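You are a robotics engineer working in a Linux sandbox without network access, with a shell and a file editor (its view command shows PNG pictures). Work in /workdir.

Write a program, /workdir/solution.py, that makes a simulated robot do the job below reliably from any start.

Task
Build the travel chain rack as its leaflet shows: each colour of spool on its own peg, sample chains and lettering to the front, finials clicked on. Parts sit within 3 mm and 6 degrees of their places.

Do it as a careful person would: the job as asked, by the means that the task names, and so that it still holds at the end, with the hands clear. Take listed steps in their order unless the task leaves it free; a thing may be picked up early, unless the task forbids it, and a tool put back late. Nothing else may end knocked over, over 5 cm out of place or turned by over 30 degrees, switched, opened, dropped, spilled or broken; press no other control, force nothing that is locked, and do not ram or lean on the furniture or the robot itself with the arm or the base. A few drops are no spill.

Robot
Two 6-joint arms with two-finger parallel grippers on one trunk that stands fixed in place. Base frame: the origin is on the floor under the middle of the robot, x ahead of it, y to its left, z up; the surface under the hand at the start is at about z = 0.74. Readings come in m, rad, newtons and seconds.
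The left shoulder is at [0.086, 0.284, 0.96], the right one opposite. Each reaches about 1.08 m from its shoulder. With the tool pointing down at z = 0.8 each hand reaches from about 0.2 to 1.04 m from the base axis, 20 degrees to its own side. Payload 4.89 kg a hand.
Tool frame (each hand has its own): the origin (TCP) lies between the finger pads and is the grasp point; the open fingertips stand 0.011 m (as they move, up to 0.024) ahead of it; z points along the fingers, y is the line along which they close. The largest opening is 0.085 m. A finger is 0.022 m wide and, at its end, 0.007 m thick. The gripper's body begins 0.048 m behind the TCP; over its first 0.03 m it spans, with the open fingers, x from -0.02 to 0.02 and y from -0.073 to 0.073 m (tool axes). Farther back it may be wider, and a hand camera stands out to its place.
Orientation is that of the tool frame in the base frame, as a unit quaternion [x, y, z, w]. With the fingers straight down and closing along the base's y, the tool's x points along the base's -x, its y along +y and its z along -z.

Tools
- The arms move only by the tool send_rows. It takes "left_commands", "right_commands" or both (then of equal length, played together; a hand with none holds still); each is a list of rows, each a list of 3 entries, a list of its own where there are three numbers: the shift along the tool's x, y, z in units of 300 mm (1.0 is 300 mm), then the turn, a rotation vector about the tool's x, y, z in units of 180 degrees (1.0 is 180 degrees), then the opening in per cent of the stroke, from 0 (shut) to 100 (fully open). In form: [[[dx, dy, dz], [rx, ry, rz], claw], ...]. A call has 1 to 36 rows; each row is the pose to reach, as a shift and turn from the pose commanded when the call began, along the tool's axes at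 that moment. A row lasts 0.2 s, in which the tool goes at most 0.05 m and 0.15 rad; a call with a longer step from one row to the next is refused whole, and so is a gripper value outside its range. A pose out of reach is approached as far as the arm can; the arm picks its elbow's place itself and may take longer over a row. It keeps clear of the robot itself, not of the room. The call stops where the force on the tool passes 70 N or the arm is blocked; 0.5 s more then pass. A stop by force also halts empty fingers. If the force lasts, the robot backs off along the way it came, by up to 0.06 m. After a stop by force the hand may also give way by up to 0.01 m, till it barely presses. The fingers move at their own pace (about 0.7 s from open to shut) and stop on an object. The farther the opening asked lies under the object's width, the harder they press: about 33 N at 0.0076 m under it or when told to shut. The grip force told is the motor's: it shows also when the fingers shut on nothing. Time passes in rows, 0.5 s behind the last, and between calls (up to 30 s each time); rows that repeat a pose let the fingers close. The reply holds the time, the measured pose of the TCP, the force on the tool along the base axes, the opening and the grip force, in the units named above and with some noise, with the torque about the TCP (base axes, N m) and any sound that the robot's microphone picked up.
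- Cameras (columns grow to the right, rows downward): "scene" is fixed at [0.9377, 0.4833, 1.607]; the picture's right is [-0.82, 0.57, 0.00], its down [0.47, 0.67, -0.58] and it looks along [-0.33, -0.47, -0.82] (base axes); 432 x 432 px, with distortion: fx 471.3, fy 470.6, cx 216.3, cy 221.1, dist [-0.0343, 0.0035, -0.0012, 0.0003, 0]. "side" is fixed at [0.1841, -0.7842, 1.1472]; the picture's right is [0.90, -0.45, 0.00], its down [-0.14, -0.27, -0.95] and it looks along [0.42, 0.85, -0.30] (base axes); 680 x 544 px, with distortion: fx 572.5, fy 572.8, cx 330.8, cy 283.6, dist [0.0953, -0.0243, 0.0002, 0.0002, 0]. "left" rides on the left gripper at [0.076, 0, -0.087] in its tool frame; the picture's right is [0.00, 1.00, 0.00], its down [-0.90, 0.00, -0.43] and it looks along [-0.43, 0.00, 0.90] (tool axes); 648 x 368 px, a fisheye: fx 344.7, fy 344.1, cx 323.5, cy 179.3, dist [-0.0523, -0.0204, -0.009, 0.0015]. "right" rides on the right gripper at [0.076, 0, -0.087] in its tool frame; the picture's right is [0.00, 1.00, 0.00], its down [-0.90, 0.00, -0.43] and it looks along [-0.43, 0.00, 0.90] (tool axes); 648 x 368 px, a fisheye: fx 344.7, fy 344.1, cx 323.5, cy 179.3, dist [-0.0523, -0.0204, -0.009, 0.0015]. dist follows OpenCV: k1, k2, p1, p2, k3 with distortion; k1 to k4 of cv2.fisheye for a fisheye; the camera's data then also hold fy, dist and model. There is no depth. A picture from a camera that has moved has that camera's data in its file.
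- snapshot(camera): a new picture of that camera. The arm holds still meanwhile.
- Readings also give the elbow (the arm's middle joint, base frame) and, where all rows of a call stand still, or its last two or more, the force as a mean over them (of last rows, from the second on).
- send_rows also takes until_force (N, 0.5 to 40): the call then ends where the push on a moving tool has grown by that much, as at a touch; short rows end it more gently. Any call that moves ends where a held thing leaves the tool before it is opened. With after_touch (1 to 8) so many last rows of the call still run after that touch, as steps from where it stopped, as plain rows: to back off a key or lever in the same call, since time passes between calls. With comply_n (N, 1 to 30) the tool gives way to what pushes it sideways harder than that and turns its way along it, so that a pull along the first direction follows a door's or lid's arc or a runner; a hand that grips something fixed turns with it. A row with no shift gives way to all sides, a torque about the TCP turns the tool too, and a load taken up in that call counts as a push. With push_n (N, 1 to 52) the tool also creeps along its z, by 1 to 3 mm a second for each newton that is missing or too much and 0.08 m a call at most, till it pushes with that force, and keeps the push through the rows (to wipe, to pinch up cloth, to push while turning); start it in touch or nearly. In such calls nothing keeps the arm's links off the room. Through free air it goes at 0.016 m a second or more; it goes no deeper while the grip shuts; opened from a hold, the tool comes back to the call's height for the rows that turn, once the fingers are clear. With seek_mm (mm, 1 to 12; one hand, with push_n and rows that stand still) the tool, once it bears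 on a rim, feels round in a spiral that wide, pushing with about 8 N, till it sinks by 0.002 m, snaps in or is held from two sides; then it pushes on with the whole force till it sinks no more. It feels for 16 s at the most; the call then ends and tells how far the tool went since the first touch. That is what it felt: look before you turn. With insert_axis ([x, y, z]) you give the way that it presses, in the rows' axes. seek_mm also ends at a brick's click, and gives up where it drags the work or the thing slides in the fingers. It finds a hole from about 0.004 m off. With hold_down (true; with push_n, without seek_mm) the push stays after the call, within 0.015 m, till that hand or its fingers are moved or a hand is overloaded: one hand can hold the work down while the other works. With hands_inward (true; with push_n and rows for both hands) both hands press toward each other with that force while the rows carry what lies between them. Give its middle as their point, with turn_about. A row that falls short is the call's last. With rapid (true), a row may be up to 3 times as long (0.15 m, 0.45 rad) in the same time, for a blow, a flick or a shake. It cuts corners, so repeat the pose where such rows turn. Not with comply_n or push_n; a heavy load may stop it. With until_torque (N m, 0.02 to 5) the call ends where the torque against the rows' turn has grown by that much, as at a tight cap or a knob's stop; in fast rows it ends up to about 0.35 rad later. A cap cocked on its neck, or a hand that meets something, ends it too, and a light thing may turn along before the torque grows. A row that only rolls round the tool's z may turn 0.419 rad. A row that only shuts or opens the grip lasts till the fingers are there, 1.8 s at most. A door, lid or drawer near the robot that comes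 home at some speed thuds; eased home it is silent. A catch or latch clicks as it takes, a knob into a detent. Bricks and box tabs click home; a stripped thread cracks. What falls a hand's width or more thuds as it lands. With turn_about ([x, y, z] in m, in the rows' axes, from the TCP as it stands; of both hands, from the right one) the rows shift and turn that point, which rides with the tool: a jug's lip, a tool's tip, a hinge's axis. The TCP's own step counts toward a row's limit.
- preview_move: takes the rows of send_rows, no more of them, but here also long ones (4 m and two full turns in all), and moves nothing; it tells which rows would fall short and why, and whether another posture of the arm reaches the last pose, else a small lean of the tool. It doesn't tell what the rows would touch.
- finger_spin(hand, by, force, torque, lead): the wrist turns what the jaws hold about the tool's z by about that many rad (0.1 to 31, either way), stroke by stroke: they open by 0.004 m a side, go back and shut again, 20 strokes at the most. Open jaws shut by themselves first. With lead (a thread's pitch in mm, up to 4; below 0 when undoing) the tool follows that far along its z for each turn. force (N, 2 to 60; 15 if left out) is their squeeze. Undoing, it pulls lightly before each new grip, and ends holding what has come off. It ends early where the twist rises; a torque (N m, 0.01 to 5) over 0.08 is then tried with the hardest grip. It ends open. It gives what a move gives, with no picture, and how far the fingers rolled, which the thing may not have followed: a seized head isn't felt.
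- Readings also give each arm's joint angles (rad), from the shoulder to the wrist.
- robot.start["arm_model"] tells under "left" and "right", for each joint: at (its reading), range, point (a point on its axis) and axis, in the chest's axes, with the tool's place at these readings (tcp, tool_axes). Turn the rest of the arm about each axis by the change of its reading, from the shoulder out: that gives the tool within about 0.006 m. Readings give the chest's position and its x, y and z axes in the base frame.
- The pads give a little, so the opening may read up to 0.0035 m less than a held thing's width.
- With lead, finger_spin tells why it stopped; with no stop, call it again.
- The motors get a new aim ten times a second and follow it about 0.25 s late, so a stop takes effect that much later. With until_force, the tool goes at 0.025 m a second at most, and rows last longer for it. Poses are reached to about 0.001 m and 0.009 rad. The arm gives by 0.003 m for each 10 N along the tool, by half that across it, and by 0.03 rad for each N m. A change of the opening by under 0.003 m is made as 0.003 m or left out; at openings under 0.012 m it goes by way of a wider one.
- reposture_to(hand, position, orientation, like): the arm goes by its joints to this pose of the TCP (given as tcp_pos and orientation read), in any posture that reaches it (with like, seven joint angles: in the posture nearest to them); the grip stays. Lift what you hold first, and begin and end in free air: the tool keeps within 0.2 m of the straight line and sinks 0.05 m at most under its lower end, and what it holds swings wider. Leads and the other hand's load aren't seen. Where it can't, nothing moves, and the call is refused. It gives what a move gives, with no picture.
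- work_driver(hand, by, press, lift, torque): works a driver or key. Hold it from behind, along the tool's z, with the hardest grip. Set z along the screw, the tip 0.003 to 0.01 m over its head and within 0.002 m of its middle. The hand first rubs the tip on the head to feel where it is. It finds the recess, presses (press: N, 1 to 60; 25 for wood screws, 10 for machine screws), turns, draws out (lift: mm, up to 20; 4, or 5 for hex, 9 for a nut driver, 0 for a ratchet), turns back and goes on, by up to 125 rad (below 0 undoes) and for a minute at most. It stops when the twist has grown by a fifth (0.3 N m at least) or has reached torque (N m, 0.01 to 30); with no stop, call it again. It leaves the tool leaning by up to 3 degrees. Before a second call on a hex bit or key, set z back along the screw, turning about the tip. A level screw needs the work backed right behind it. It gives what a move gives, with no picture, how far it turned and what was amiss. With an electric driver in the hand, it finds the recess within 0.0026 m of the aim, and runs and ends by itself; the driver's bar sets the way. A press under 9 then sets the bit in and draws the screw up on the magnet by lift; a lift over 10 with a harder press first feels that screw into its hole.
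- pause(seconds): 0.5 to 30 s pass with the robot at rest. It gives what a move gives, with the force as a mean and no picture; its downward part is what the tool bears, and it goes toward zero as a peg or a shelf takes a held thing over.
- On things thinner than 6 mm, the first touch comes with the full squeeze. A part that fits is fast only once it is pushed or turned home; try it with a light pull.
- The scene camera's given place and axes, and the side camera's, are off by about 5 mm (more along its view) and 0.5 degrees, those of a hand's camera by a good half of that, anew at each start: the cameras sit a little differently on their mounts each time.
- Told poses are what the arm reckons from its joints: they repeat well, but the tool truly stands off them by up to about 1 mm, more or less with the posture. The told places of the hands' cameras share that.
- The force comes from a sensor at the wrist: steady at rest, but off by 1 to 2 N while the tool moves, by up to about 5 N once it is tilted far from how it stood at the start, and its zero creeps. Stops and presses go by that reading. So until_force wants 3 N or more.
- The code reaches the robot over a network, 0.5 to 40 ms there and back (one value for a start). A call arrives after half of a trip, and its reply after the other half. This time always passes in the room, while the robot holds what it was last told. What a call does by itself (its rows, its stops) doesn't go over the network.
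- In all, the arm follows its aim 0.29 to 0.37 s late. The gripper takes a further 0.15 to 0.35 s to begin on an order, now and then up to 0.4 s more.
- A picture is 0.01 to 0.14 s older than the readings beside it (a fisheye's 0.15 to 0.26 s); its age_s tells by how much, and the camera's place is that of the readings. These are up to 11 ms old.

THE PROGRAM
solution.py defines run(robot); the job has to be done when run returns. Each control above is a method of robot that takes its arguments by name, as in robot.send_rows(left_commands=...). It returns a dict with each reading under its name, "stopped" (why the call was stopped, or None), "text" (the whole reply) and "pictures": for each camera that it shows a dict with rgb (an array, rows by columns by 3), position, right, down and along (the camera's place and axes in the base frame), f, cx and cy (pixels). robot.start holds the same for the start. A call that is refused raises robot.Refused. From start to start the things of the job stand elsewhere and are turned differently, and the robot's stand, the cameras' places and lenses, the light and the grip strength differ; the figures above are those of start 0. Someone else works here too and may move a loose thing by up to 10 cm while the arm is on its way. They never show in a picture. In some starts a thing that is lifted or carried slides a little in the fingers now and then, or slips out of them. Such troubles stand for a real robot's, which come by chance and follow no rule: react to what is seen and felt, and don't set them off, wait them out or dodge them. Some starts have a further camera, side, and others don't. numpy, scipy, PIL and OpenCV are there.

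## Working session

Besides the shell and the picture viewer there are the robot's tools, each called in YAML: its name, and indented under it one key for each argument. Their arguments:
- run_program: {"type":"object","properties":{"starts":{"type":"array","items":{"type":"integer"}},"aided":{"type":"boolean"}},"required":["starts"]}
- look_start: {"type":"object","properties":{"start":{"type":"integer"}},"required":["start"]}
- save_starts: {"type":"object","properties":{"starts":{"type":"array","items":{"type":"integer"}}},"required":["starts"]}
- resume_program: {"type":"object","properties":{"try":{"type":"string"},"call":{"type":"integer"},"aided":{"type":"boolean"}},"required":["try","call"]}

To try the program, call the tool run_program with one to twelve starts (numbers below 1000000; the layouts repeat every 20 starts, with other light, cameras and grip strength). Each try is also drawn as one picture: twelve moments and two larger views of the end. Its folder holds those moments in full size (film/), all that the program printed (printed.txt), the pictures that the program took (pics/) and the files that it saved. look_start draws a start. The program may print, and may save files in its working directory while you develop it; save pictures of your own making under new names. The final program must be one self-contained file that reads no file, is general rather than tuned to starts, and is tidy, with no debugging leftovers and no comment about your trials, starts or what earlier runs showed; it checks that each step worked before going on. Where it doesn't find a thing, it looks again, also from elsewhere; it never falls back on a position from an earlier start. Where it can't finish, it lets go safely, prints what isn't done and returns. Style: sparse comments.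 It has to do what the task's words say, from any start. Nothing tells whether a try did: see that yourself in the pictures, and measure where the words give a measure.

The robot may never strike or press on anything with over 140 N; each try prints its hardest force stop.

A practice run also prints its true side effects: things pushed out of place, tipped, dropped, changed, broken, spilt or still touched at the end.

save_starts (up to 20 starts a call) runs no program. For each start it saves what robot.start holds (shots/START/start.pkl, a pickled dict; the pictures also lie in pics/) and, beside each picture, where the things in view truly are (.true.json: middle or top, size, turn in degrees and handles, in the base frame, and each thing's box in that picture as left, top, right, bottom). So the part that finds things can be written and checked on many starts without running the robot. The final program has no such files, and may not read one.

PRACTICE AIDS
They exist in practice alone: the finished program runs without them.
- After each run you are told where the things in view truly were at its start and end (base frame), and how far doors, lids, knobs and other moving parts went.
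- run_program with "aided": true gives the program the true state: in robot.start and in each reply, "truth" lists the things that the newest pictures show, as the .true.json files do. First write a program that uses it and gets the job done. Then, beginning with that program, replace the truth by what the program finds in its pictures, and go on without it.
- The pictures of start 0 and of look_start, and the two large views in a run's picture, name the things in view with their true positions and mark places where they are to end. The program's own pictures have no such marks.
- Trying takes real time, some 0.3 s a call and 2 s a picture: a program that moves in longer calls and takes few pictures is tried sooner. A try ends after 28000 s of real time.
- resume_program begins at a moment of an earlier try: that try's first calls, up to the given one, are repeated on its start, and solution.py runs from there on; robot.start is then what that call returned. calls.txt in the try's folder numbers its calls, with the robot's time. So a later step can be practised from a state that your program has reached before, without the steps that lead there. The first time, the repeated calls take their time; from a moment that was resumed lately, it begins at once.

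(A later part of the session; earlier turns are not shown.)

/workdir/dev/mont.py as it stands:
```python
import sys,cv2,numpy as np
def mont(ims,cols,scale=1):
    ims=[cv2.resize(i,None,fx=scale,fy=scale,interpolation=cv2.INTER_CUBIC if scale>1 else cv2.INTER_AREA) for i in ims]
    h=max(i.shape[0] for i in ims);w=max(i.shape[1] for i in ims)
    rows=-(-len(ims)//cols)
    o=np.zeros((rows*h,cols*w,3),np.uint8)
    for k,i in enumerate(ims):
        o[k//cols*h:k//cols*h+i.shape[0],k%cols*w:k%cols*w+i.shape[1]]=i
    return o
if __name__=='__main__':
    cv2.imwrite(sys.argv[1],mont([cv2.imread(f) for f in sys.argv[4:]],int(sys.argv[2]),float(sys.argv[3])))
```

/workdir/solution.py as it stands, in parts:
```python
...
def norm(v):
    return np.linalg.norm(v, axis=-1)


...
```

View /workdir/v/a.png

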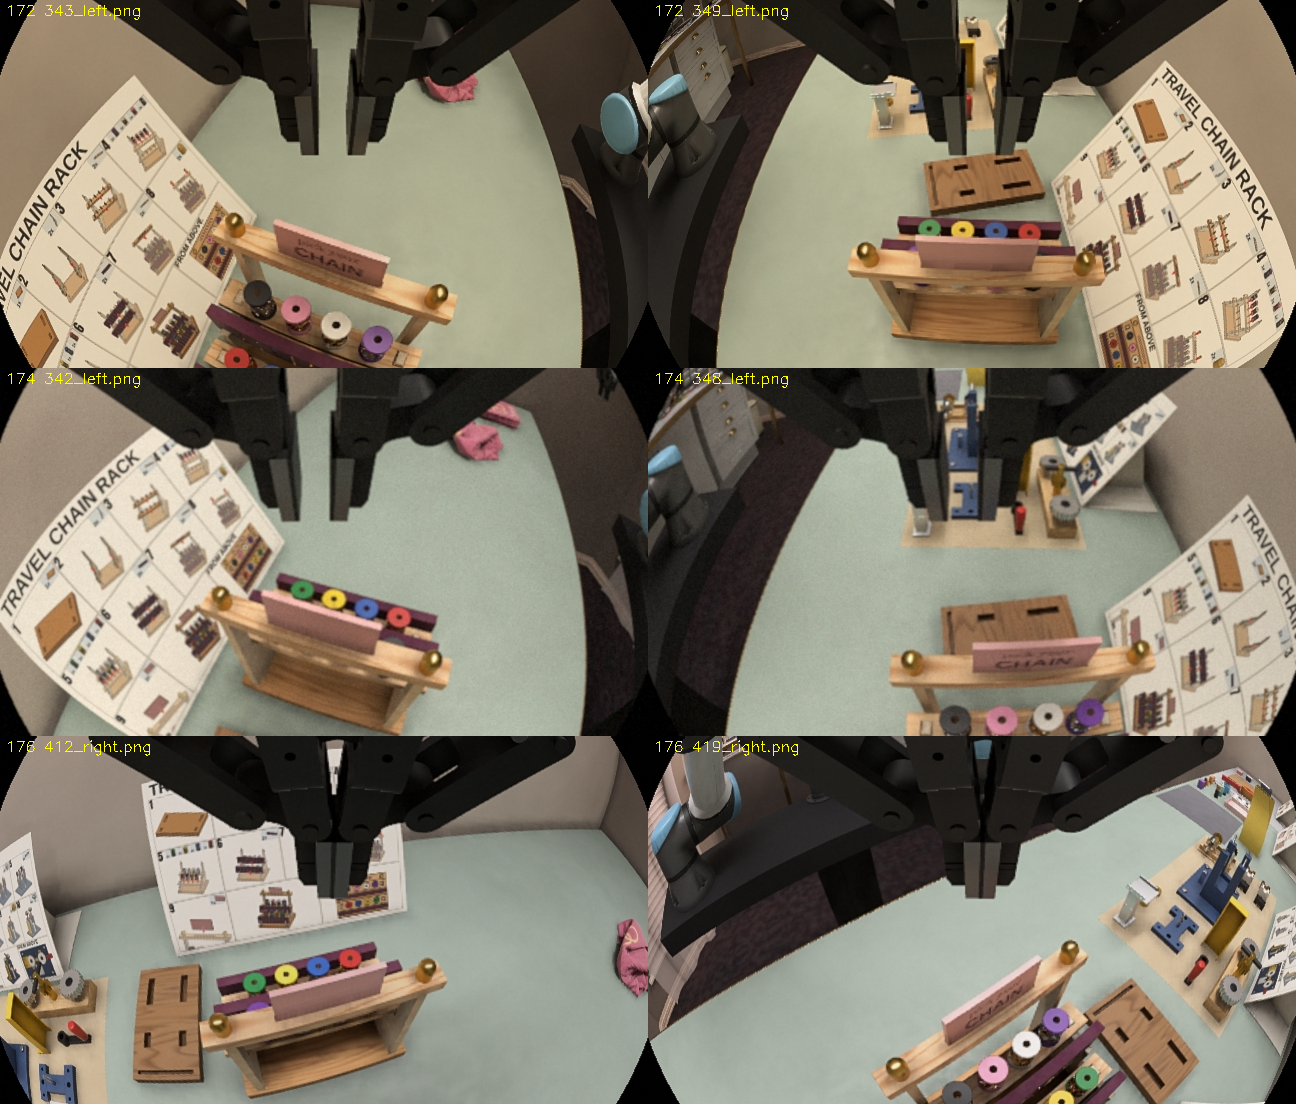

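run_program:
  starts: [180,181,182,183,184,185,186,187,188,189]

```text
start 180: the program ran to its end; ended at 689 s after 320 calls; force stops 0; side effects: none; picture: runs/033_start180/film.png
truly, at the start (base frame, m): travel rack base middle [0.679, 0.048, 0.75], turned -89.0 degrees; stepped plywood cheek middle [0.738, 0.274, 0.849], turned -91.0 degrees; stepped plywood cheek middle [0.737, 0.214, 0.849], turned -91.0 degrees; peg shelf middle [0.56, -0.231, 0.758], turned -81.0 degrees; velvet sample bar middle [0.697, -0.224, 0.766], turned -88.0 degrees; peg shelf middle [0.639, -0.212, 0.758], turned -88.0 degrees; velvet sample bar middle [0.801, -0.198, 0.766], turned -103.0 degrees; red painted spool middle [0.564, 0.073, 0.762], turned 104.0 degrees; blue painted spool middle [0.456, 0.239, 0.762], turned -38.0 degrees; yellow painted spool middle [0.505, -0.01, 0.762], turned 97.0 degrees; green painted spool middle [0.446, 0.183, 0.762], turned 64.0 degrees; black painted spool middle [0.499, 0.091, 0.762], turned 109.0 degrees; pink painted spool middle [0.563, -0.051, 0.762], turned 78.0 degrees; white painted spool middle [0.446, 0.29, 0.762], turned 106.0 degrees; purple painted spool middle [0.525, 0.154, 0.762], turned 102.0 degrees; grooved top rail middle [0.418, -0.009, 0.747], turned -103.0 degrees
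truly, at the end (base frame, m): travel rack base middle [0.679, 0.048, 0.75], turned -89.0 degrees; stepped plywood cheek middle [0.682, -0.042, 0.851], turned -89.0 degrees; stepped plywood cheek middle [0.677, 0.138, 0.851], turned -89.0 degrees; peg shelf middle [0.649, 0.047, 0.819], turned -89.0 degrees; velvet sample bar middle [0.618, 0.046, 0.799], turned -89.0 degrees; peg shelf middle [0.715, 0.049, 0.864], turned 91.0 degrees; velvet sample bar middle [0.683, 0.049, 0.844], turned -89.0 degrees; red painted spool middle [0.648, 0.107, 0.833], turned 69.0 degrees; blue painted spool middle [0.648, 0.067, 0.833], turned -51.0 degrees; yellow painted spool middle [0.649, 0.027, 0.833], turned 23.0 degrees; green painted spool middle [0.65, -0.013, 0.833], turned 69.0 degrees; black painted spool middle [0.714, 0.108, 0.878], turned 98.0 degrees; pink painted spool middle [0.714, 0.068, 0.878], turned 110.0 degrees; white painted spool middle [0.715, 0.029, 0.878], turned 107.0 degrees; purple painted spool middle [0.716, -0.011, 0.878], turned -1.0 degrees; grooved top rail middle [0.745, 0.05, 0.938], turned -88.0 degrees

start 181: the program ran to its end; ended at 675 s after 313 calls; force stops 0; side effects: none; picture: runs/033_start181/film.png
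truly, at the start (base frame, m): travel rack base middle [0.693, -0.04, 0.75], turned 1.0 degrees; stepped plywood cheek middle [0.703, 0.21, 0.849], turned -90.0 degrees; stepped plywood cheek middle [0.702, 0.15, 0.849], turned -90.0 degrees; peg shelf middle [0.402, -0.181, 0.758], turned 92.0 degrees; velvet sample bar middle [0.753, -0.277, 0.766], turned -99.0 degrees; peg shelf middle [0.607, -0.284, 0.758], turned -97.0 degrees; velvet sample bar middle [0.815, -0.289, 0.766], turned -87.0 degrees; red painted spool middle [0.542, -0.016, 0.762], turned 89.0 degrees; blue painted spool middle [0.488, 0.093, 0.762], turned 113.0 degrees; yellow painted spool middle [0.512, -0.164, 0.762], turned 127.0 degrees; green painted spool middle [0.433, 0.042, 0.762], turned 82.0 degrees; black painted spool middle [0.483, 0.018, 0.762], turned -116.0 degrees; pink painted spool middle [0.507, -0.109, 0.762], turned -40.0 degrees; white painted spool middle [0.482, 0.293, 0.762], turned -14.0 degrees; purple painted spool middle [0.484, -0.035, 0.762], turned 108.0 degrees; grooved top rail middle [0.672, -0.292, 0.747], turned -88.0 degrees
truly, at the end (base frame, m): travel rack base middle [0.693, -0.039, 0.75], turned 1.0 degrees; stepped plywood cheek middle [0.783, -0.038, 0.851], turned 1.0 degrees; stepped plywood cheek middle [0.603, -0.041, 0.851], turned 1.0 degrees; peg shelf middle [0.694, -0.071, 0.819], turned 1.0 degrees; velvet sample bar middle [0.694, -0.101, 0.799], turned 2.0 degrees; peg shelf middle [0.692, -0.005, 0.864], turned -179.0 degrees; velvet sample bar middle [0.693, -0.035, 0.844], turned 1.0 degrees; red painted spool middle [0.634, -0.072, 0.833], turned -179.0 degrees; blue painted spool middle [0.674, -0.071, 0.833], turned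 24.0 degrees; yellow painted spool middle [0.714, -0.07, 0.833], turned 70.0 degrees; green painted spool middle [0.754, -0.069, 0.833], turned -19.0 degrees; black painted spool middle [0.632, -0.006, 0.878], turned -160.0 degrees; pink painted spool middle [0.673, -0.005, 0.878], turned -68.0 degrees; white painted spool middle [0.712, -0.005, 0.878], turned -72.0 degrees; purple painted spool middle [0.752, -0.003, 0.878], turned 94.0 degrees; grooved top rail middle [0.692, 0.026, 0.938], turned -179.0 degrees

start 182: the program ran to its end; ended at 790 s after 351 calls; force stops 0; side effects: none; picture: runs/033_start182/film.png
truly, at the start (base frame, m): travel rack base middle [0.739, 0.006, 0.75], turned 78.0 degrees; stepped plywood cheek middle [0.779, 0.253, 0.849], turned -95.0 degrees; stepped plywood cheek middle [0.773, 0.193, 0.849], turned -95.0 degrees; peg shelf middle [0.479, -0.024, 0.758], turned 77.0 degrees; velvet sample bar middle [0.8, -0.245, 0.766], turned -90.0 degrees; peg shelf middle [0.597, -0.294, 0.758], turned -55.0 degrees; velvet sample bar middle [0.95, -0.246, 0.766], turned 129.0 degrees; red painted spool middle [0.594, 0.034, 0.762], turned 91.0 degrees; blue painted spool middle [0.533, 0.221, 0.762], turned 99.0 degrees; yellow painted spool middle [0.587, -0.148, 0.762], turned 86.0 degrees; green painted spool middle [0.615, 0.197, 0.762], turned 88.0 degrees; black painted spool middle [0.573, 0.13, 0.762], turned 103.0 degrees; pink painted spool middle [0.594, -0.042, 0.762], turned 114.0 degrees; white painted spool middle [0.525, 0.328, 0.762], turned 95.0 degrees; purple painted spool middle [0.607, 0.077, 0.762], turned 90.0 degrees; grooved top rail middle [0.737, -0.281, 0.747], turned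 88.0 degrees
truly, at the end (base frame, m): travel rack base middle [0.739, 0.005, 0.75], turned 78.0 degrees; stepped plywood cheek middle [0.719, -0.082, 0.851], turned 78.0 degrees; stepped plywood cheek middle [0.758, 0.094, 0.851], turned 78.0 degrees; peg shelf middle [0.769, 0.0, 0.819], turned 78.0 degrees; velvet sample bar middle [0.735, 0.007, 0.844], turned 78.0 degrees; peg shelf middle [0.704, 0.013, 0.864], turned -102.0 degrees; velvet sample bar middle [0.798, -0.007, 0.799], turned 78.0 degrees; red painted spool middle [0.755, -0.059, 0.833], turned 102.0 degrees; blue painted spool middle [0.764, -0.02, 0.833], turned 57.0 degrees; yellow painted spool middle [0.773, 0.019, 0.833], turned 55.0 degrees; green painted spool middle [0.781, 0.057, 0.833], turned 141.0 degrees; black painted spool middle [0.69, -0.045, 0.878], turned 130.0 degrees; pink painted spool middle [0.699, -0.006, 0.878], turned 102.0 degrees; white painted spool middle [0.708, 0.033, 0.878], turned 23.0 degrees; purple painted spool middle [0.716, 0.072, 0.878], turned -3.0 degrees; grooved top rail middle [0.674, 0.02, 0.938], turned 78.0 degrees
the bar slipped out; trying again

start 183: the program ran to its end; ended at 759 s after 336 calls; force stops 0; side effects: none; picture: runs/033_start183/film.png
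truly, at the start (base frame, m): travel rack base middle [0.723, -0.004, 0.75], turned 18.0 degrees; stepped plywood cheek middle [0.771, 0.248, 0.849], turned -88.0 degrees; stepped plywood cheek middle [0.774, 0.188, 0.849], turned -88.0 degrees; peg shelf middle [0.4, -0.138, 0.758], turned -89.0 degrees; velvet sample bar middle [0.741, -0.326, 0.766], turned 84.0 degrees; peg shelf middle [0.492, -0.297, 0.758], turned 89.0 degrees; velvet sample bar middle [0.875, -0.32, 0.766], turned 59.0 degrees; red painted spool middle [0.545, 0.025, 0.762], turned 84.0 degrees; blue painted spool middle [0.486, 0.214, 0.762], turned 106.0 degrees; yellow painted spool middle [0.608, -0.158, 0.762], turned -114.0 degrees; green painted spool middle [0.564, 0.212, 0.762], turned -44.0 degrees; black painted spool middle [0.623, 0.213, 0.762], turned 91.0 degrees; pink painted spool middle [0.511, -0.046, 0.762], turned 98.0 degrees; white painted spool middle [0.417, 0.236, 0.762], turned 111.0 degrees; purple painted spool middle [0.582, 0.141, 0.762], turned 98.0 degrees; grooved top rail middle [0.623, -0.335, 0.747], turned 50.0 degrees
truly, at the end (base frame, m): travel rack base middle [0.723, -0.005, 0.75], turned 18.0 degrees; stepped plywood cheek middle [0.808, 0.023, 0.851], turned 18.0 degrees; stepped plywood cheek middle [0.637, -0.032, 0.851], turned 18.0 degrees; peg shelf middle [0.712, 0.028, 0.864], turned 18.0 degrees; velvet sample bar middle [0.741, -0.063, 0.799], turned 18.0 degrees; peg shelf middle [0.733, -0.035, 0.819], turned -162.0 degrees; velvet sample bar middle [0.721, -0.001, 0.844], turned 18.0 degrees; red painted spool middle [0.676, -0.054, 0.833], turned 39.0 degrees; blue painted spool middle [0.714, -0.04, 0.833], turned 85.0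 degrees; yellow painted spool middle [0.752, -0.029, 0.833], turned -111.0 degrees; green painted spool middle [0.789, -0.016, 0.833], turned -50.0 degrees; black painted spool middle [0.655, 0.01, 0.878], turned 64.0 degrees; pink painted spool middle [0.694, 0.022, 0.878], turned 116.0 degrees; white painted spool middle [0.732, 0.035, 0.878], turned 100.0 degrees; purple painted spool middle [0.77, 0.047, 0.878], turned 146.0 degrees; grooved top rail middle [0.702, 0.057, 0.938], turned 18.0 degrees
the cheek slipped out; trying again

start 184: the program ran to its end; ended at 717 s after 331 calls; force stops 0; side effects: none; picture: runs/033_start184/film.png
truly, at the start (base frame, m): travel rack base middle [0.808, -0.052, 0.75], turned -90.0 degrees; stepped plywood cheek middle [0.816, 0.177, 0.849], turned -89.0 degrees; stepped plywood cheek middle [0.816, 0.117, 0.849], turned -89.0 degrees; peg shelf middle [0.574, -0.277, 0.758], turned -44.0 degrees; velvet sample bar middle [0.825, -0.295, 0.766], turned -89.0 degrees; peg shelf middle [0.717, -0.292, 0.758], turned -87.0 degrees; velvet sample bar middle [0.992, -0.336, 0.766], turned 24.0 degrees; red painted spool middle [0.693, -0.024, 0.762], turned 81.0 degrees; blue painted spool middle [0.586, 0.22, 0.762], turned 55.0 degrees; yellow painted spool middle [0.592, -0.1, 0.762], turned 126.0 degrees; green painted spool middle [0.559, 0.121, 0.762], turned 106.0 degrees; black painted spool middle [0.64, 0.136, 0.762], turned -142.0 degrees; pink painted spool middle [0.669, -0.111, 0.762], turned 78.0 degrees; white painted spool middle [0.672, 0.276, 0.762], turned 117.0 degrees; purple painted spool middle [0.573, -0.038, 0.762], turned 166.0 degrees; grooved top rail middle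 [0.778, -0.29, 0.747], turned -92.0 degrees
truly, at the end (base frame, m): travel rack base middle [0.808, -0.052, 0.75], turned -90.0 degrees; stepped plywood cheek middle [0.808, 0.038, 0.851], turned -90.0 degrees; stepped plywood cheek middle [0.808, -0.142, 0.851], turned -90.0 degrees; peg shelf middle [0.778, -0.052, 0.819], turned -90.0 degrees; velvet sample bar middle [0.812, -0.053, 0.844], turned -90.0 degrees; peg shelf middle [0.843, -0.052, 0.864], turned 90.0 degrees; velvet sample bar middle [0.747, -0.052, 0.799], turned -90.0 degrees; red painted spool middle [0.778, 0.008, 0.833], turned 67.0 degrees; blue painted spool middle [0.778, -0.031, 0.833], turned -34.0 degrees; yellow painted spool middle [0.777, -0.072, 0.833], turned 67.0 degrees; green painted spool middle [0.777, -0.113, 0.833], turned 112.0 degrees; black painted spool middle [0.843, 0.008, 0.878], turned -141.0 degrees; pink painted spool middle [0.844, -0.032, 0.878], turned 129.0 degrees; white painted spool middle [0.844, -0.071, 0.878], turned 98.0 degrees; purple painted spool middle [0.843, -0.112, 0.878], turned 76.0 degrees; grooved top rail middle [0.874, -0.052, 0.938], turned -90.0 degrees

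start 185: the program ran to its end; ended at 702 s after 314 calls; force stops 0; side effects: none; picture: runs/033_start185/film.png
truly, at the start (base frame, m): travel rack base middle [0.731, 0.01, 0.75], turned -78.0 degrees; stepped plywood cheek middle [0.772, 0.263, 0.849], turned -89.0 degrees; stepped plywood cheek middle [0.773, 0.203, 0.849], turned -89.0 degrees; peg shelf middle [0.414, -0.129, 0.758], turned 90.0 degrees; velvet sample bar middle [0.755, -0.249, 0.766], turned 95.0 degrees; peg shelf middle [0.595, -0.262, 0.758], turned -81.0 degrees; velvet sample bar middle [0.832, -0.239, 0.766], turned -94.0 degrees; red painted spool middle [0.519, 0.04, 0.762], turned -52.0 degrees; blue painted spool middle [0.465, 0.216, 0.762], turned 69.0 degrees; yellow painted spool middle [0.575, 0.027, 0.762], turned 85.0 degrees; green painted spool middle [0.592, 0.26, 0.762], turned 59.0 degrees; black painted spool middle [0.478, 0.109, 0.762], turned 119.0 degrees; pink painted spool middle [0.547, -0.099, 0.762], turned -161.0 degrees; white painted spool middle [0.538, 0.289, 0.762], turned 94.0 degrees; purple painted spool middle [0.533, 0.143, 0.762], turned -36.0 degrees; grooved top rail middle [0.666, -0.312, 0.747], turned 93.0 degrees
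truly, at the end (base frame, m): travel rack base middle [0.731, 0.01, 0.75], turned -78.0 degrees; stepped plywood cheek middle [0.712, 0.098, 0.851], turned -78.0 degrees; stepped plywood cheek middle [0.749, -0.078, 0.851], turned -78.0 degrees; peg shelf middle [0.765, 0.017, 0.864], turned 102.0 degrees; velvet sample bar middle [0.671, -0.002, 0.799], turned -78.0 degrees; peg shelf middle [0.701, 0.003, 0.819], turned -78.0 degrees; velvet sample bar middle [0.735, 0.011, 0.844], turned -78.0 degrees; red painted spool middle [0.688, 0.062, 0.833], turned -11.0 degrees; blue painted spool middle [0.697, 0.023, 0.833], turned 51.0 degrees; yellow painted spool middle [0.704, -0.016, 0.833], turned 80.0 degrees; green painted spool middle [0.713, -0.056, 0.833], turned 116.0 degrees; black painted spool middle [0.752, 0.075, 0.878], turned 176.0 degrees; pink painted spool middle [0.761, 0.037, 0.878], turned -179.0 degrees; white painted spool middle [0.769, -0.002, 0.878], turned 20.0 degrees; purple painted spool middle [0.777, -0.041, 0.878], turned -70.0 degrees; grooved top rail middle [0.795, 0.024, 0.938], turned 102.0 degrees

start 186: the program ran to its end; ended at 708 s after 312 calls; force stops 0; side effects: none; picture: runs/033_start186/film.png
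truly, at the start (base frame, m): travel rack base middle [0.649, -0.064, 0.75], turned -8.0 degrees; stepped plywood cheek middle [0.689, 0.186, 0.849], turned -88.0 degrees; stepped plywood cheek middle [0.692, 0.126, 0.849], turned -88.0 degrees; peg shelf middle [0.36, -0.173, 0.758], turned -19.0 degrees; velvet sample bar middle [0.698, -0.307, 0.766], turned -99.0 degrees; peg shelf middle [0.528, -0.383, 0.758], turned -84.0 degrees; velvet sample bar middle [0.879, -0.343, 0.766], turned -130.0 degrees; red painted spool middle [0.537, 0.085, 0.762], turned 134.0 degrees; blue painted spool middle [0.504, 0.216, 0.762], turned 89.0 degrees; yellow painted spool middle [0.548, -0.221, 0.762], turned 99.0 degrees; green painted spool middle [0.465, 0.144, 0.762], turned 153.0 degrees; black painted spool middle [0.432, -0.001, 0.762], turned 115.0 degrees; pink painted spool middle [0.452, -0.076, 0.762], turned 99.0 degrees; white painted spool middle [0.588, 0.32, 0.762], turned 51.0 degrees; purple painted spool middle [0.475, 0.085, 0.762], turned 117.0 degrees; grooved top rail middle [0.625, -0.288, 0.747], turned -92.0 degrees
truly, at the end (base frame, m): travel rack base middle [0.649, -0.064, 0.75], turned -8.0 degrees; stepped plywood cheek middle [0.739, -0.076, 0.851], turned -8.0 degrees; stepped plywood cheek middle [0.56, -0.052, 0.851], turned -8.0 degrees; peg shelf middle [0.645, -0.095, 0.819], turned -8.0 degrees; velvet sample bar middle [0.65, -0.06, 0.844], turned -8.0 degrees; peg shelf middle [0.655, -0.03, 0.864], turned -8.0 degrees; velvet sample bar middle [0.641, -0.125, 0.799], turned -8.0 degrees; red painted spool middle [0.587, -0.087, 0.833], turned 60.0 degrees; blue painted spool middle [0.625, -0.092, 0.833], turned 60.0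 degrees; yellow painted spool middle [0.665, -0.097, 0.833], turned 92.0 degrees; green painted spool middle [0.704, -0.103, 0.833], turned 115.0 degrees; black painted spool middle [0.595, -0.021, 0.878], turned 62.0 degrees; pink painted spool middle [0.635, -0.027, 0.878], turned 90.0 degrees; white painted spool middle [0.674, -0.033, 0.878], turned 89.0 degrees; purple painted spool middle [0.715, -0.038, 0.878], turned 154.0 degrees; grooved top rail middle [0.659, 0.001, 0.938], turned 172.0 degrees

start 187: the program ran to its end; ended at 778 s after 354 calls; force stops 0; side effects: none; picture: runs/033_start187/film.png
truly, at the start (base frame, m): travel rack base middle [0.709, 0.03, 0.75], turned -91.0 degrees; stepped plywood cheek middle [0.695, 0.257, 0.849], turned -84.0 degrees; stepped plywood cheek middle [0.701, 0.198, 0.849], turned -84.0 degrees; peg shelf middle [0.406, 0.066, 0.758], turned -81.0 degrees; velvet sample bar middle [0.71, -0.283, 0.766], turned -91.0 degrees; peg shelf middle [0.583, -0.291, 0.758], turned -87.0 degrees; velvet sample bar middle [0.778, -0.26, 0.766], turned 94.0 degrees; red painted spool middle [0.587, 0.008, 0.762], turned 126.0 degrees; blue painted spool middle [0.469, 0.252, 0.762], turned 69.0 degrees; yellow painted spool middle [0.467, -0.144, 0.762], turned -31.0 degrees; green painted spool middle [0.536, 0.197, 0.762], turned 159.0 degrees; black painted spool middle [0.553, 0.096, 0.762], turned 63.0 degrees; pink painted spool middle [0.528, -0.117, 0.762], turned -56.0 degrees; white painted spool middle [0.491, 0.318, 0.762], turned 88.0 degrees; purple painted spool middle [0.479, 0.039, 0.762], turned 120.0 degrees; grooved top rail middle [0.656, -0.269, 0.747], turned -87.0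 degrees
truly, at the end (base frame, m): travel rack base middle [0.709, 0.03, 0.75], turned -91.0 degrees; stepped plywood cheek middle [0.71, 0.12, 0.851], turned -91.0 degrees; stepped plywood cheek middle [0.709, -0.06, 0.851], turned -91.0 degrees; peg shelf middle [0.679, 0.031, 0.819], turned -90.0 degrees; velvet sample bar middle [0.648, 0.031, 0.799], turned -91.0 degrees; peg shelf middle [0.744, 0.03, 0.864], turned -91.0 degrees; velvet sample bar middle [0.714, 0.03, 0.844], turned -91.0 degrees; red painted spool middle [0.68, 0.091, 0.833], turned 156.0 degrees; blue painted spool middle [0.679, 0.051, 0.833], turned -54.0 degrees; yellow painted spool middle [0.679, 0.011, 0.833], turned 64.0 degrees; green painted spool middle [0.678, -0.029, 0.833], turned -142.0 degrees; black painted spool middle [0.745, 0.09, 0.878], turned 106.0 degrees; pink painted spool middle [0.744, 0.05, 0.878], turned -72.0 degrees; white painted spool middle [0.744, 0.01, 0.878], turned 96.0 degrees; purple painted spool middle [0.743, -0.03, 0.878], turned 98.0 degrees; grooved top rail middle [0.775, 0.03, 0.938], turned -91.0 degrees
the blue spool has been moved; trying again

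start 188: the program ran to its end; ended at 679 s after 310 calls; force stops 0; side effects: none; picture: runs/033_start188/film.png
truly, at the start (base frame, m): travel rack base middle [0.698, 0.111, 0.75], turned -90.0 degrees; stepped plywood cheek middle [0.74, 0.351, 0.849], turned -94.0 degrees; stepped plywood cheek middle [0.736, 0.291, 0.849], turned -94.0 degrees; peg shelf middle [0.484, 0.062, 0.758], turned 83.0 degrees; velvet sample bar middle [0.73, -0.151, 0.766], turned -91.0 degrees; peg shelf middle [0.534, -0.162, 0.758], turned 153.0 degrees; velvet sample bar middle [0.856, -0.256, 0.766], turned -77.0 degrees; red painted spool middle [0.551, 0.128, 0.762], turned 80.0 degrees; blue painted spool middle [0.473, 0.256, 0.762], turned 66.0 degrees; yellow painted spool middle [0.613, -0.042, 0.762], turned -71.0 degrees; green painted spool middle [0.561, 0.312, 0.762], turned 82.0 degrees; black painted spool middle [0.555, 0.266, 0.762], turned 88.0 degrees; pink painted spool middle [0.587, 0.012, 0.762], turned 87.0 degrees; white painted spool middle [0.456, 0.389, 0.762], turned 90.0 degrees; purple painted spool middle [0.531, 0.214, 0.762], turned 70.0 degrees; grooved top rail middle [0.682, -0.157, 0.747], turned -94.0 degrees
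truly, at the end (base frame, m): travel rack base middle [0.698, 0.111, 0.75], turned -90.0 degrees; stepped plywood cheek middle [0.699, 0.021, 0.851], turned -90.0 degrees; stepped plywood cheek middle [0.698, 0.201, 0.851], turned -90.0 degrees; peg shelf middle [0.734, 0.111, 0.864], turned 90.0 degrees; velvet sample bar middle [0.638, 0.111, 0.799], turned -90.0 degrees; peg shelf middle [0.668, 0.11, 0.819], turned 90.0 degrees; velvet sample bar middle [0.703, 0.11, 0.844], turned -90.0 degrees; red painted spool middle [0.668, 0.17, 0.833], turned 96.0 degrees; blue painted spool middle [0.667, 0.13, 0.833], turned 22.0 degrees; yellow painted spool middle [0.668, 0.09, 0.833], turned -101.0 degrees; green painted spool middle [0.668, 0.05, 0.833], turned 128.0 degrees; black painted spool middle [0.734, 0.17, 0.878], turned 74.0 degrees; pink painted spool middle [0.734, 0.131, 0.878], turned 43.0 degrees; white painted spool middle [0.734, 0.091, 0.878], turned 8.0 degrees; purple painted spool middle [0.734, 0.051, 0.878], turned 25.0 degrees; grooved top rail middle [0.764, 0.11, 0.938], turned -90.0 degrees

start 189: the program ran to its end; ended at 673 s after 311 calls; force stops 0; side effects: none; picture: runs/033_start189/film.png
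truly, at the start (base frame, m): travel rack base middle [0.762, 0.006, 0.75], turned -99.0 degrees; stepped plywood cheek middle [0.816, 0.255, 0.849], turned -82.0 degrees; stepped plywood cheek middle [0.824, 0.195, 0.849], turned -82.0 degrees; peg shelf middle [0.471, -0.194, 0.758], turned 89.0 degrees; velvet sample bar middle [0.809, -0.284, 0.766], turned -95.0 degrees; peg shelf middle [0.577, -0.359, 0.758], turned -109.0 degrees; velvet sample bar middle [0.963, -0.295, 0.766], turned -37.0 degrees; red painted spool middle [0.614, 0.015, 0.762], turned 117.0 degrees; blue painted spool middle [0.552, 0.148, 0.762], turned -127.0 degrees; yellow painted spool middle [0.561, -0.131, 0.762], turned 20.0 degrees; green painted spool middle [0.495, 0.143, 0.762], turned 85.0 degrees; black painted spool middle [0.622, 0.16, 0.762], turned 65.0 degrees; pink painted spool middle [0.568, -0.054, 0.762], turned 106.0 degrees; white painted spool middle [0.538, 0.33, 0.762], turned 44.0 degrees; purple painted spool middle [0.603, 0.084, 0.762], turned 118.0 degrees; grooved top rail middle [0.76, -0.243, 0.747], turned -87.0 degrees
truly, at the end (base frame, m): travel rack base middle [0.762, 0.006, 0.75], turned -99.0 degrees; stepped plywood cheek middle [0.747, -0.082, 0.851], turned -99.0 degrees; stepped plywood cheek middle [0.777, 0.095, 0.851], turned -99.0 degrees; peg shelf middle [0.732, 0.011, 0.819], turned 81.0 degrees; velvet sample bar middle [0.766, 0.006, 0.844], turned -100.0 degrees; peg shelf middle [0.796, 0.001, 0.864], turned -100.0 degrees; velvet sample bar middle [0.702, 0.016, 0.799], turned -99.0 degrees; red painted spool middle [0.741, 0.07, 0.833], turned 78.0 degrees; blue painted spool middle [0.735, 0.03, 0.833], turned -136.0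 degrees; yellow painted spool middle [0.728, -0.008, 0.833], turned -49.0 degrees; green painted spool middle [0.722, -0.048, 0.833], turned 75.0 degrees; black painted spool middle [0.806, 0.06, 0.878], turned 100.0 degrees; pink painted spool middle [0.8, 0.021, 0.878], turned 66.0 degrees; white painted spool middle [0.793, -0.019, 0.878], turned -25.0 degrees; purple painted spool middle [0.787, -0.059, 0.878], turned -176.0 degrees; grooved top rail middle [0.827, -0.004, 0.938], turned -100.0 degrees
```

```bash
cd /workdir/dev; export OMP_NUM_THREADS=1; cat > meas.py <<'E'
import numpy as np
# start: base x y yaw | cheek cheek | lower shelf, upper shelf | lower bar, upper bar | red blue yellow green black pink white purple | rail
T='''170 637 105 -82 624 194 649 17 607 101 672 110 577 97 641 106 598 160 604 121 609 81 616 41 663 169 669 130 674 90 680 51 703 114
171 737 120 -112 770 204 703 37 708 131 769 108 680 142 741 119 730 187 716 150 701 112 686 76 791 163 776 127 761 89 746 52 798 96
172 711 100 171 623 113 800 86 716 130 707 65 720 161 711 96 776 120 736 127 697 133 657 139 767 56 726 62 687 69 648 74 702 35
173 718 -59 -90 718 31 719 -149 687 -60 754 -59 657 -59 722 -58 686 0 687 -40 688 -80 688 -120 753 0 754 -40 754 -78 754 -119 784 -59
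174 803 28 1 713 26 893 31 804 -3 802 63 804 -33 802 33 744 -4 783 -3 824 -2 864 -1 742 62 782 62 822 63 862 64 802 94
175 799 -100 -93 804 -11 794 -190 768 -99 834 -102 738 -97 803 -100 772 -39 769 -79 767 -118 764 -159 837 -42 835 -82 833 -122 830 -162 865 -104
176 791 -39 92 794 -129 788 50 822 -38 756 -41 852 -37 787 -39 824 -98 823 -58 822 -18 820 21 758 -101 757 -60 755 -21 754 19 725 -42
177 654 -95 -97 665 -5 642 -184 622 -90 688 -98 593 -86 657 -94 630 -31 625 -71 619 -110 615 -150 696 -39 690 -78 685 -118 680 -157 719 -103
178 695 11 -94 689 -79 700 100 663 13 729 9 633 14 698 11 667 72 664 33 662 -7 659 -48 733 69 730 28 728 -11 726 -52 760 7
179 727 62 107 754 -23 700 148 757 72 694 52 785 81 723 61 774 15 763 53 752 91 739 129 712 -5 700 33 689 71 676 109 665 43
180 679 48 -89 682 -42 677 138 649 47 715 49 618 46 683 49 648 107 648 67 649 27 650 -13 714 108 714 68 715 29 716 -11 745 50
181 693 -39 1 783 -38 603 -41 694 -71 692 -5 694 -101 693 -35 634 -72 674 -71 714 -70 754 -69 632 -6 673 -5 712 -5 752 -3 692 26
182 739 5 78 719 -82 758 94 769 0 704 13 798 -7 735 7 755 -59 764 -20 773 19 781 57 690 -45 699 -6 708 33 716 72 674 20
183 723 -5 18 808 23 637 -32 733 -35 712 28 741 -63 721 -1 676 -54 714 -40 752 -29 789 -16 655 10 694 22 732 35 770 47 702 57
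184 808 -52 -90 808 38 808 -142 778 -52 843 -52 747 -52 812 -53 778 8 778 -31 777 -72 777 -113 843 8 844 -32 844 -71 843 -112 874 -52
185 731 10 -78 712 98 749 -78 701 3 765 17 671 -2 735 11 688 62 697 23 704 -16 713 -56 752 75 761 37 769 -2 777 -41 795 24
186 649 -64 -8 739 -76 560 -52 645 -95 655 -30 641 -125 650 -60 587 -87 625 -92 665 -97 704 -103 595 -21 635 -27 674 -33 715 -38 659 1
187 709 30 -91 710 120 709 -60 679 31 744 30 648 31 714 30 680 91 679 51 679 11 678 -29 745 90 744 50 744 10 743 -30 775 30
188 698 111 -90 699 21 698 201 668 110 734 111 638 111 703 110 668 170 667 130 668 90 668 50 734 170 734 131 734 91 734 51 764 110
189 762 6 -99 747 -82 777 95 732 11 796 1 702 16 766 6 741 70 735 30 728 -8 722 -48 806 60 800 21 793 -19 787 -59 827 -4'''
P=(-60,-20,20,60)
S=np.array([(90,0),(90,0),(0,-31),(0,35),(0,-61.2),(0,4.2),*[(x,-31) for x in P],*[(x,35) for x in P],(0,66)])
for l in T.split('\n'):
    v=np.array(l.split(),float);a=np.radians(v[3]);R=np.array([[np.cos(a),-np.sin(a)],[np.sin(a),np.cos(a)]])
    q=(v[4:].reshape(-1,2)-v[1:3])@R;q[:2,0]=abs(q[:2,0]);print(int(v[0]),'%.1f'%np.linalg.norm(q-S,axis=1).max(),end='; ')
E
python meas.py; echo; for d in ../runs/033_*; do echo "${d##*start}: $(cat $d/printed.txt | tr '\n' '|')"; done; cmp ../solution.py ../runs/033_start180/solution.py && echo same; grep -n -E "open\(|pickle|truth|import " ../solution.py; grep -n "#" ../solution.py | grep -v -- "------" | cut -c1-140
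python - <<'E'
import cv2,glob
from mont import mont
for name,pat in (('a','033_start18[0-4]'),('b','033_start18[5-9]')):
    ims=[]
    for d in sorted(glob.glob('/workdir/runs/'+pat)):
        F=sorted(glob.glob(d+'/pics/*.png'),key=lambda f:int(f.split('/')[-1].split('_')[0]))
        for f in F[-4:]:
            im=cv2.rotate(cv2.imread(f),cv2.ROTATE_180)[90:,90:560].copy();cv2.putText(im,d[-3:],(5,15),0,.5,(0,255,255),1);ims.append(im)
    cv2.imwrite(f'/workdir/v/{name}.png',mont(ims,4))
E
```

```text
170 1.4; 171 1.8; 172 2.2; 173 1.4; 174 1.4; 175 1.1; 176 1.1; 177 2.3; 178 1.6; 179 1.4; 180 1.4; 181 1.4; 182 2.7; 183 1.1; 184 1.4; 185 1.2; 186 1.8; 187 1.6; 188 1.4; 189 1.3; 
180: 
181: 
182: the bar slipped out; trying again|
183: the cheek slipped out; trying again|
184: 
185: 
186: 
187: the blue spool has been moved; trying again|
188: 
189: 
same
2:import itertools
3:from collections import Counter, namedtuple
4:from contextlib import suppress
5:from functools import cached_property, lru_cache
7:import cv2
8:import numpy as np
9:from scipy import fft, ndimage
10:from scipy.optimize import linear_sum_assignment
11:from scipy.spatial import cKDTree
12:from scipy.spatial.transform import Rotation
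219:# In a part's frame x runs along the rack, y to its back and z up from the part's foot.
246:# the strokes of the word CHAIN on the sign's front, in x and z
435:            # the two borders of a face seen nearly edge-on blur into one
579:# Hues are log red, log blue and log brightness against the table's.
601:# kind, count and the merit from which a find is sure
701:        # things need a foot, and what lies before the table's edge is the floor
1021:        # turned over, a part hides edges that would tell against it
1137:            # the commanded pose is not told: it is reckoned, and drawn toward the measured one
1161:# kind: width, the part's axis that the fingers close along, places for the pads 11 mm behind their tips
1173:# from how high a part may be left to slide onto its seat
1175:# a finial is held by the ball at its head, which has to lie well within the pads
1178:# a hand at a part's pose: how wide it opens there, and from how high it lets go
1215:            # the fingertips keep within the part's girth, so that it can also be taken lying
1218:            # with one end under the camera, a slide along the part shows
1288:        # places are known to about a millimetre: as a step's tries mount, the fingers may seem to brush things
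1452:# entry is how far above its seat a part first meets what it sits on
1464:# x, y, z, yaw and lean of the tool
1504:    # ---- moving
1545:    # ---- looking
1584:        # the rack's parts have play, so that together they fit less well than one alone
1610:                # a sign seldom spins round as it falls, which tells head from foot where it lies on its face
1647:        # a cheek is seen edge-on, which tells little of a slide
1658:    # ---- taking and placing
1762:            # after a slide in the fingers, it is the drop from the rim that tells the seat
1823:    # ---- choosing
1841:        # what has fallen against the rack has to go before more is built over it
1862:            # of a pair, the harder one goes first, and leaves a way for the other
```

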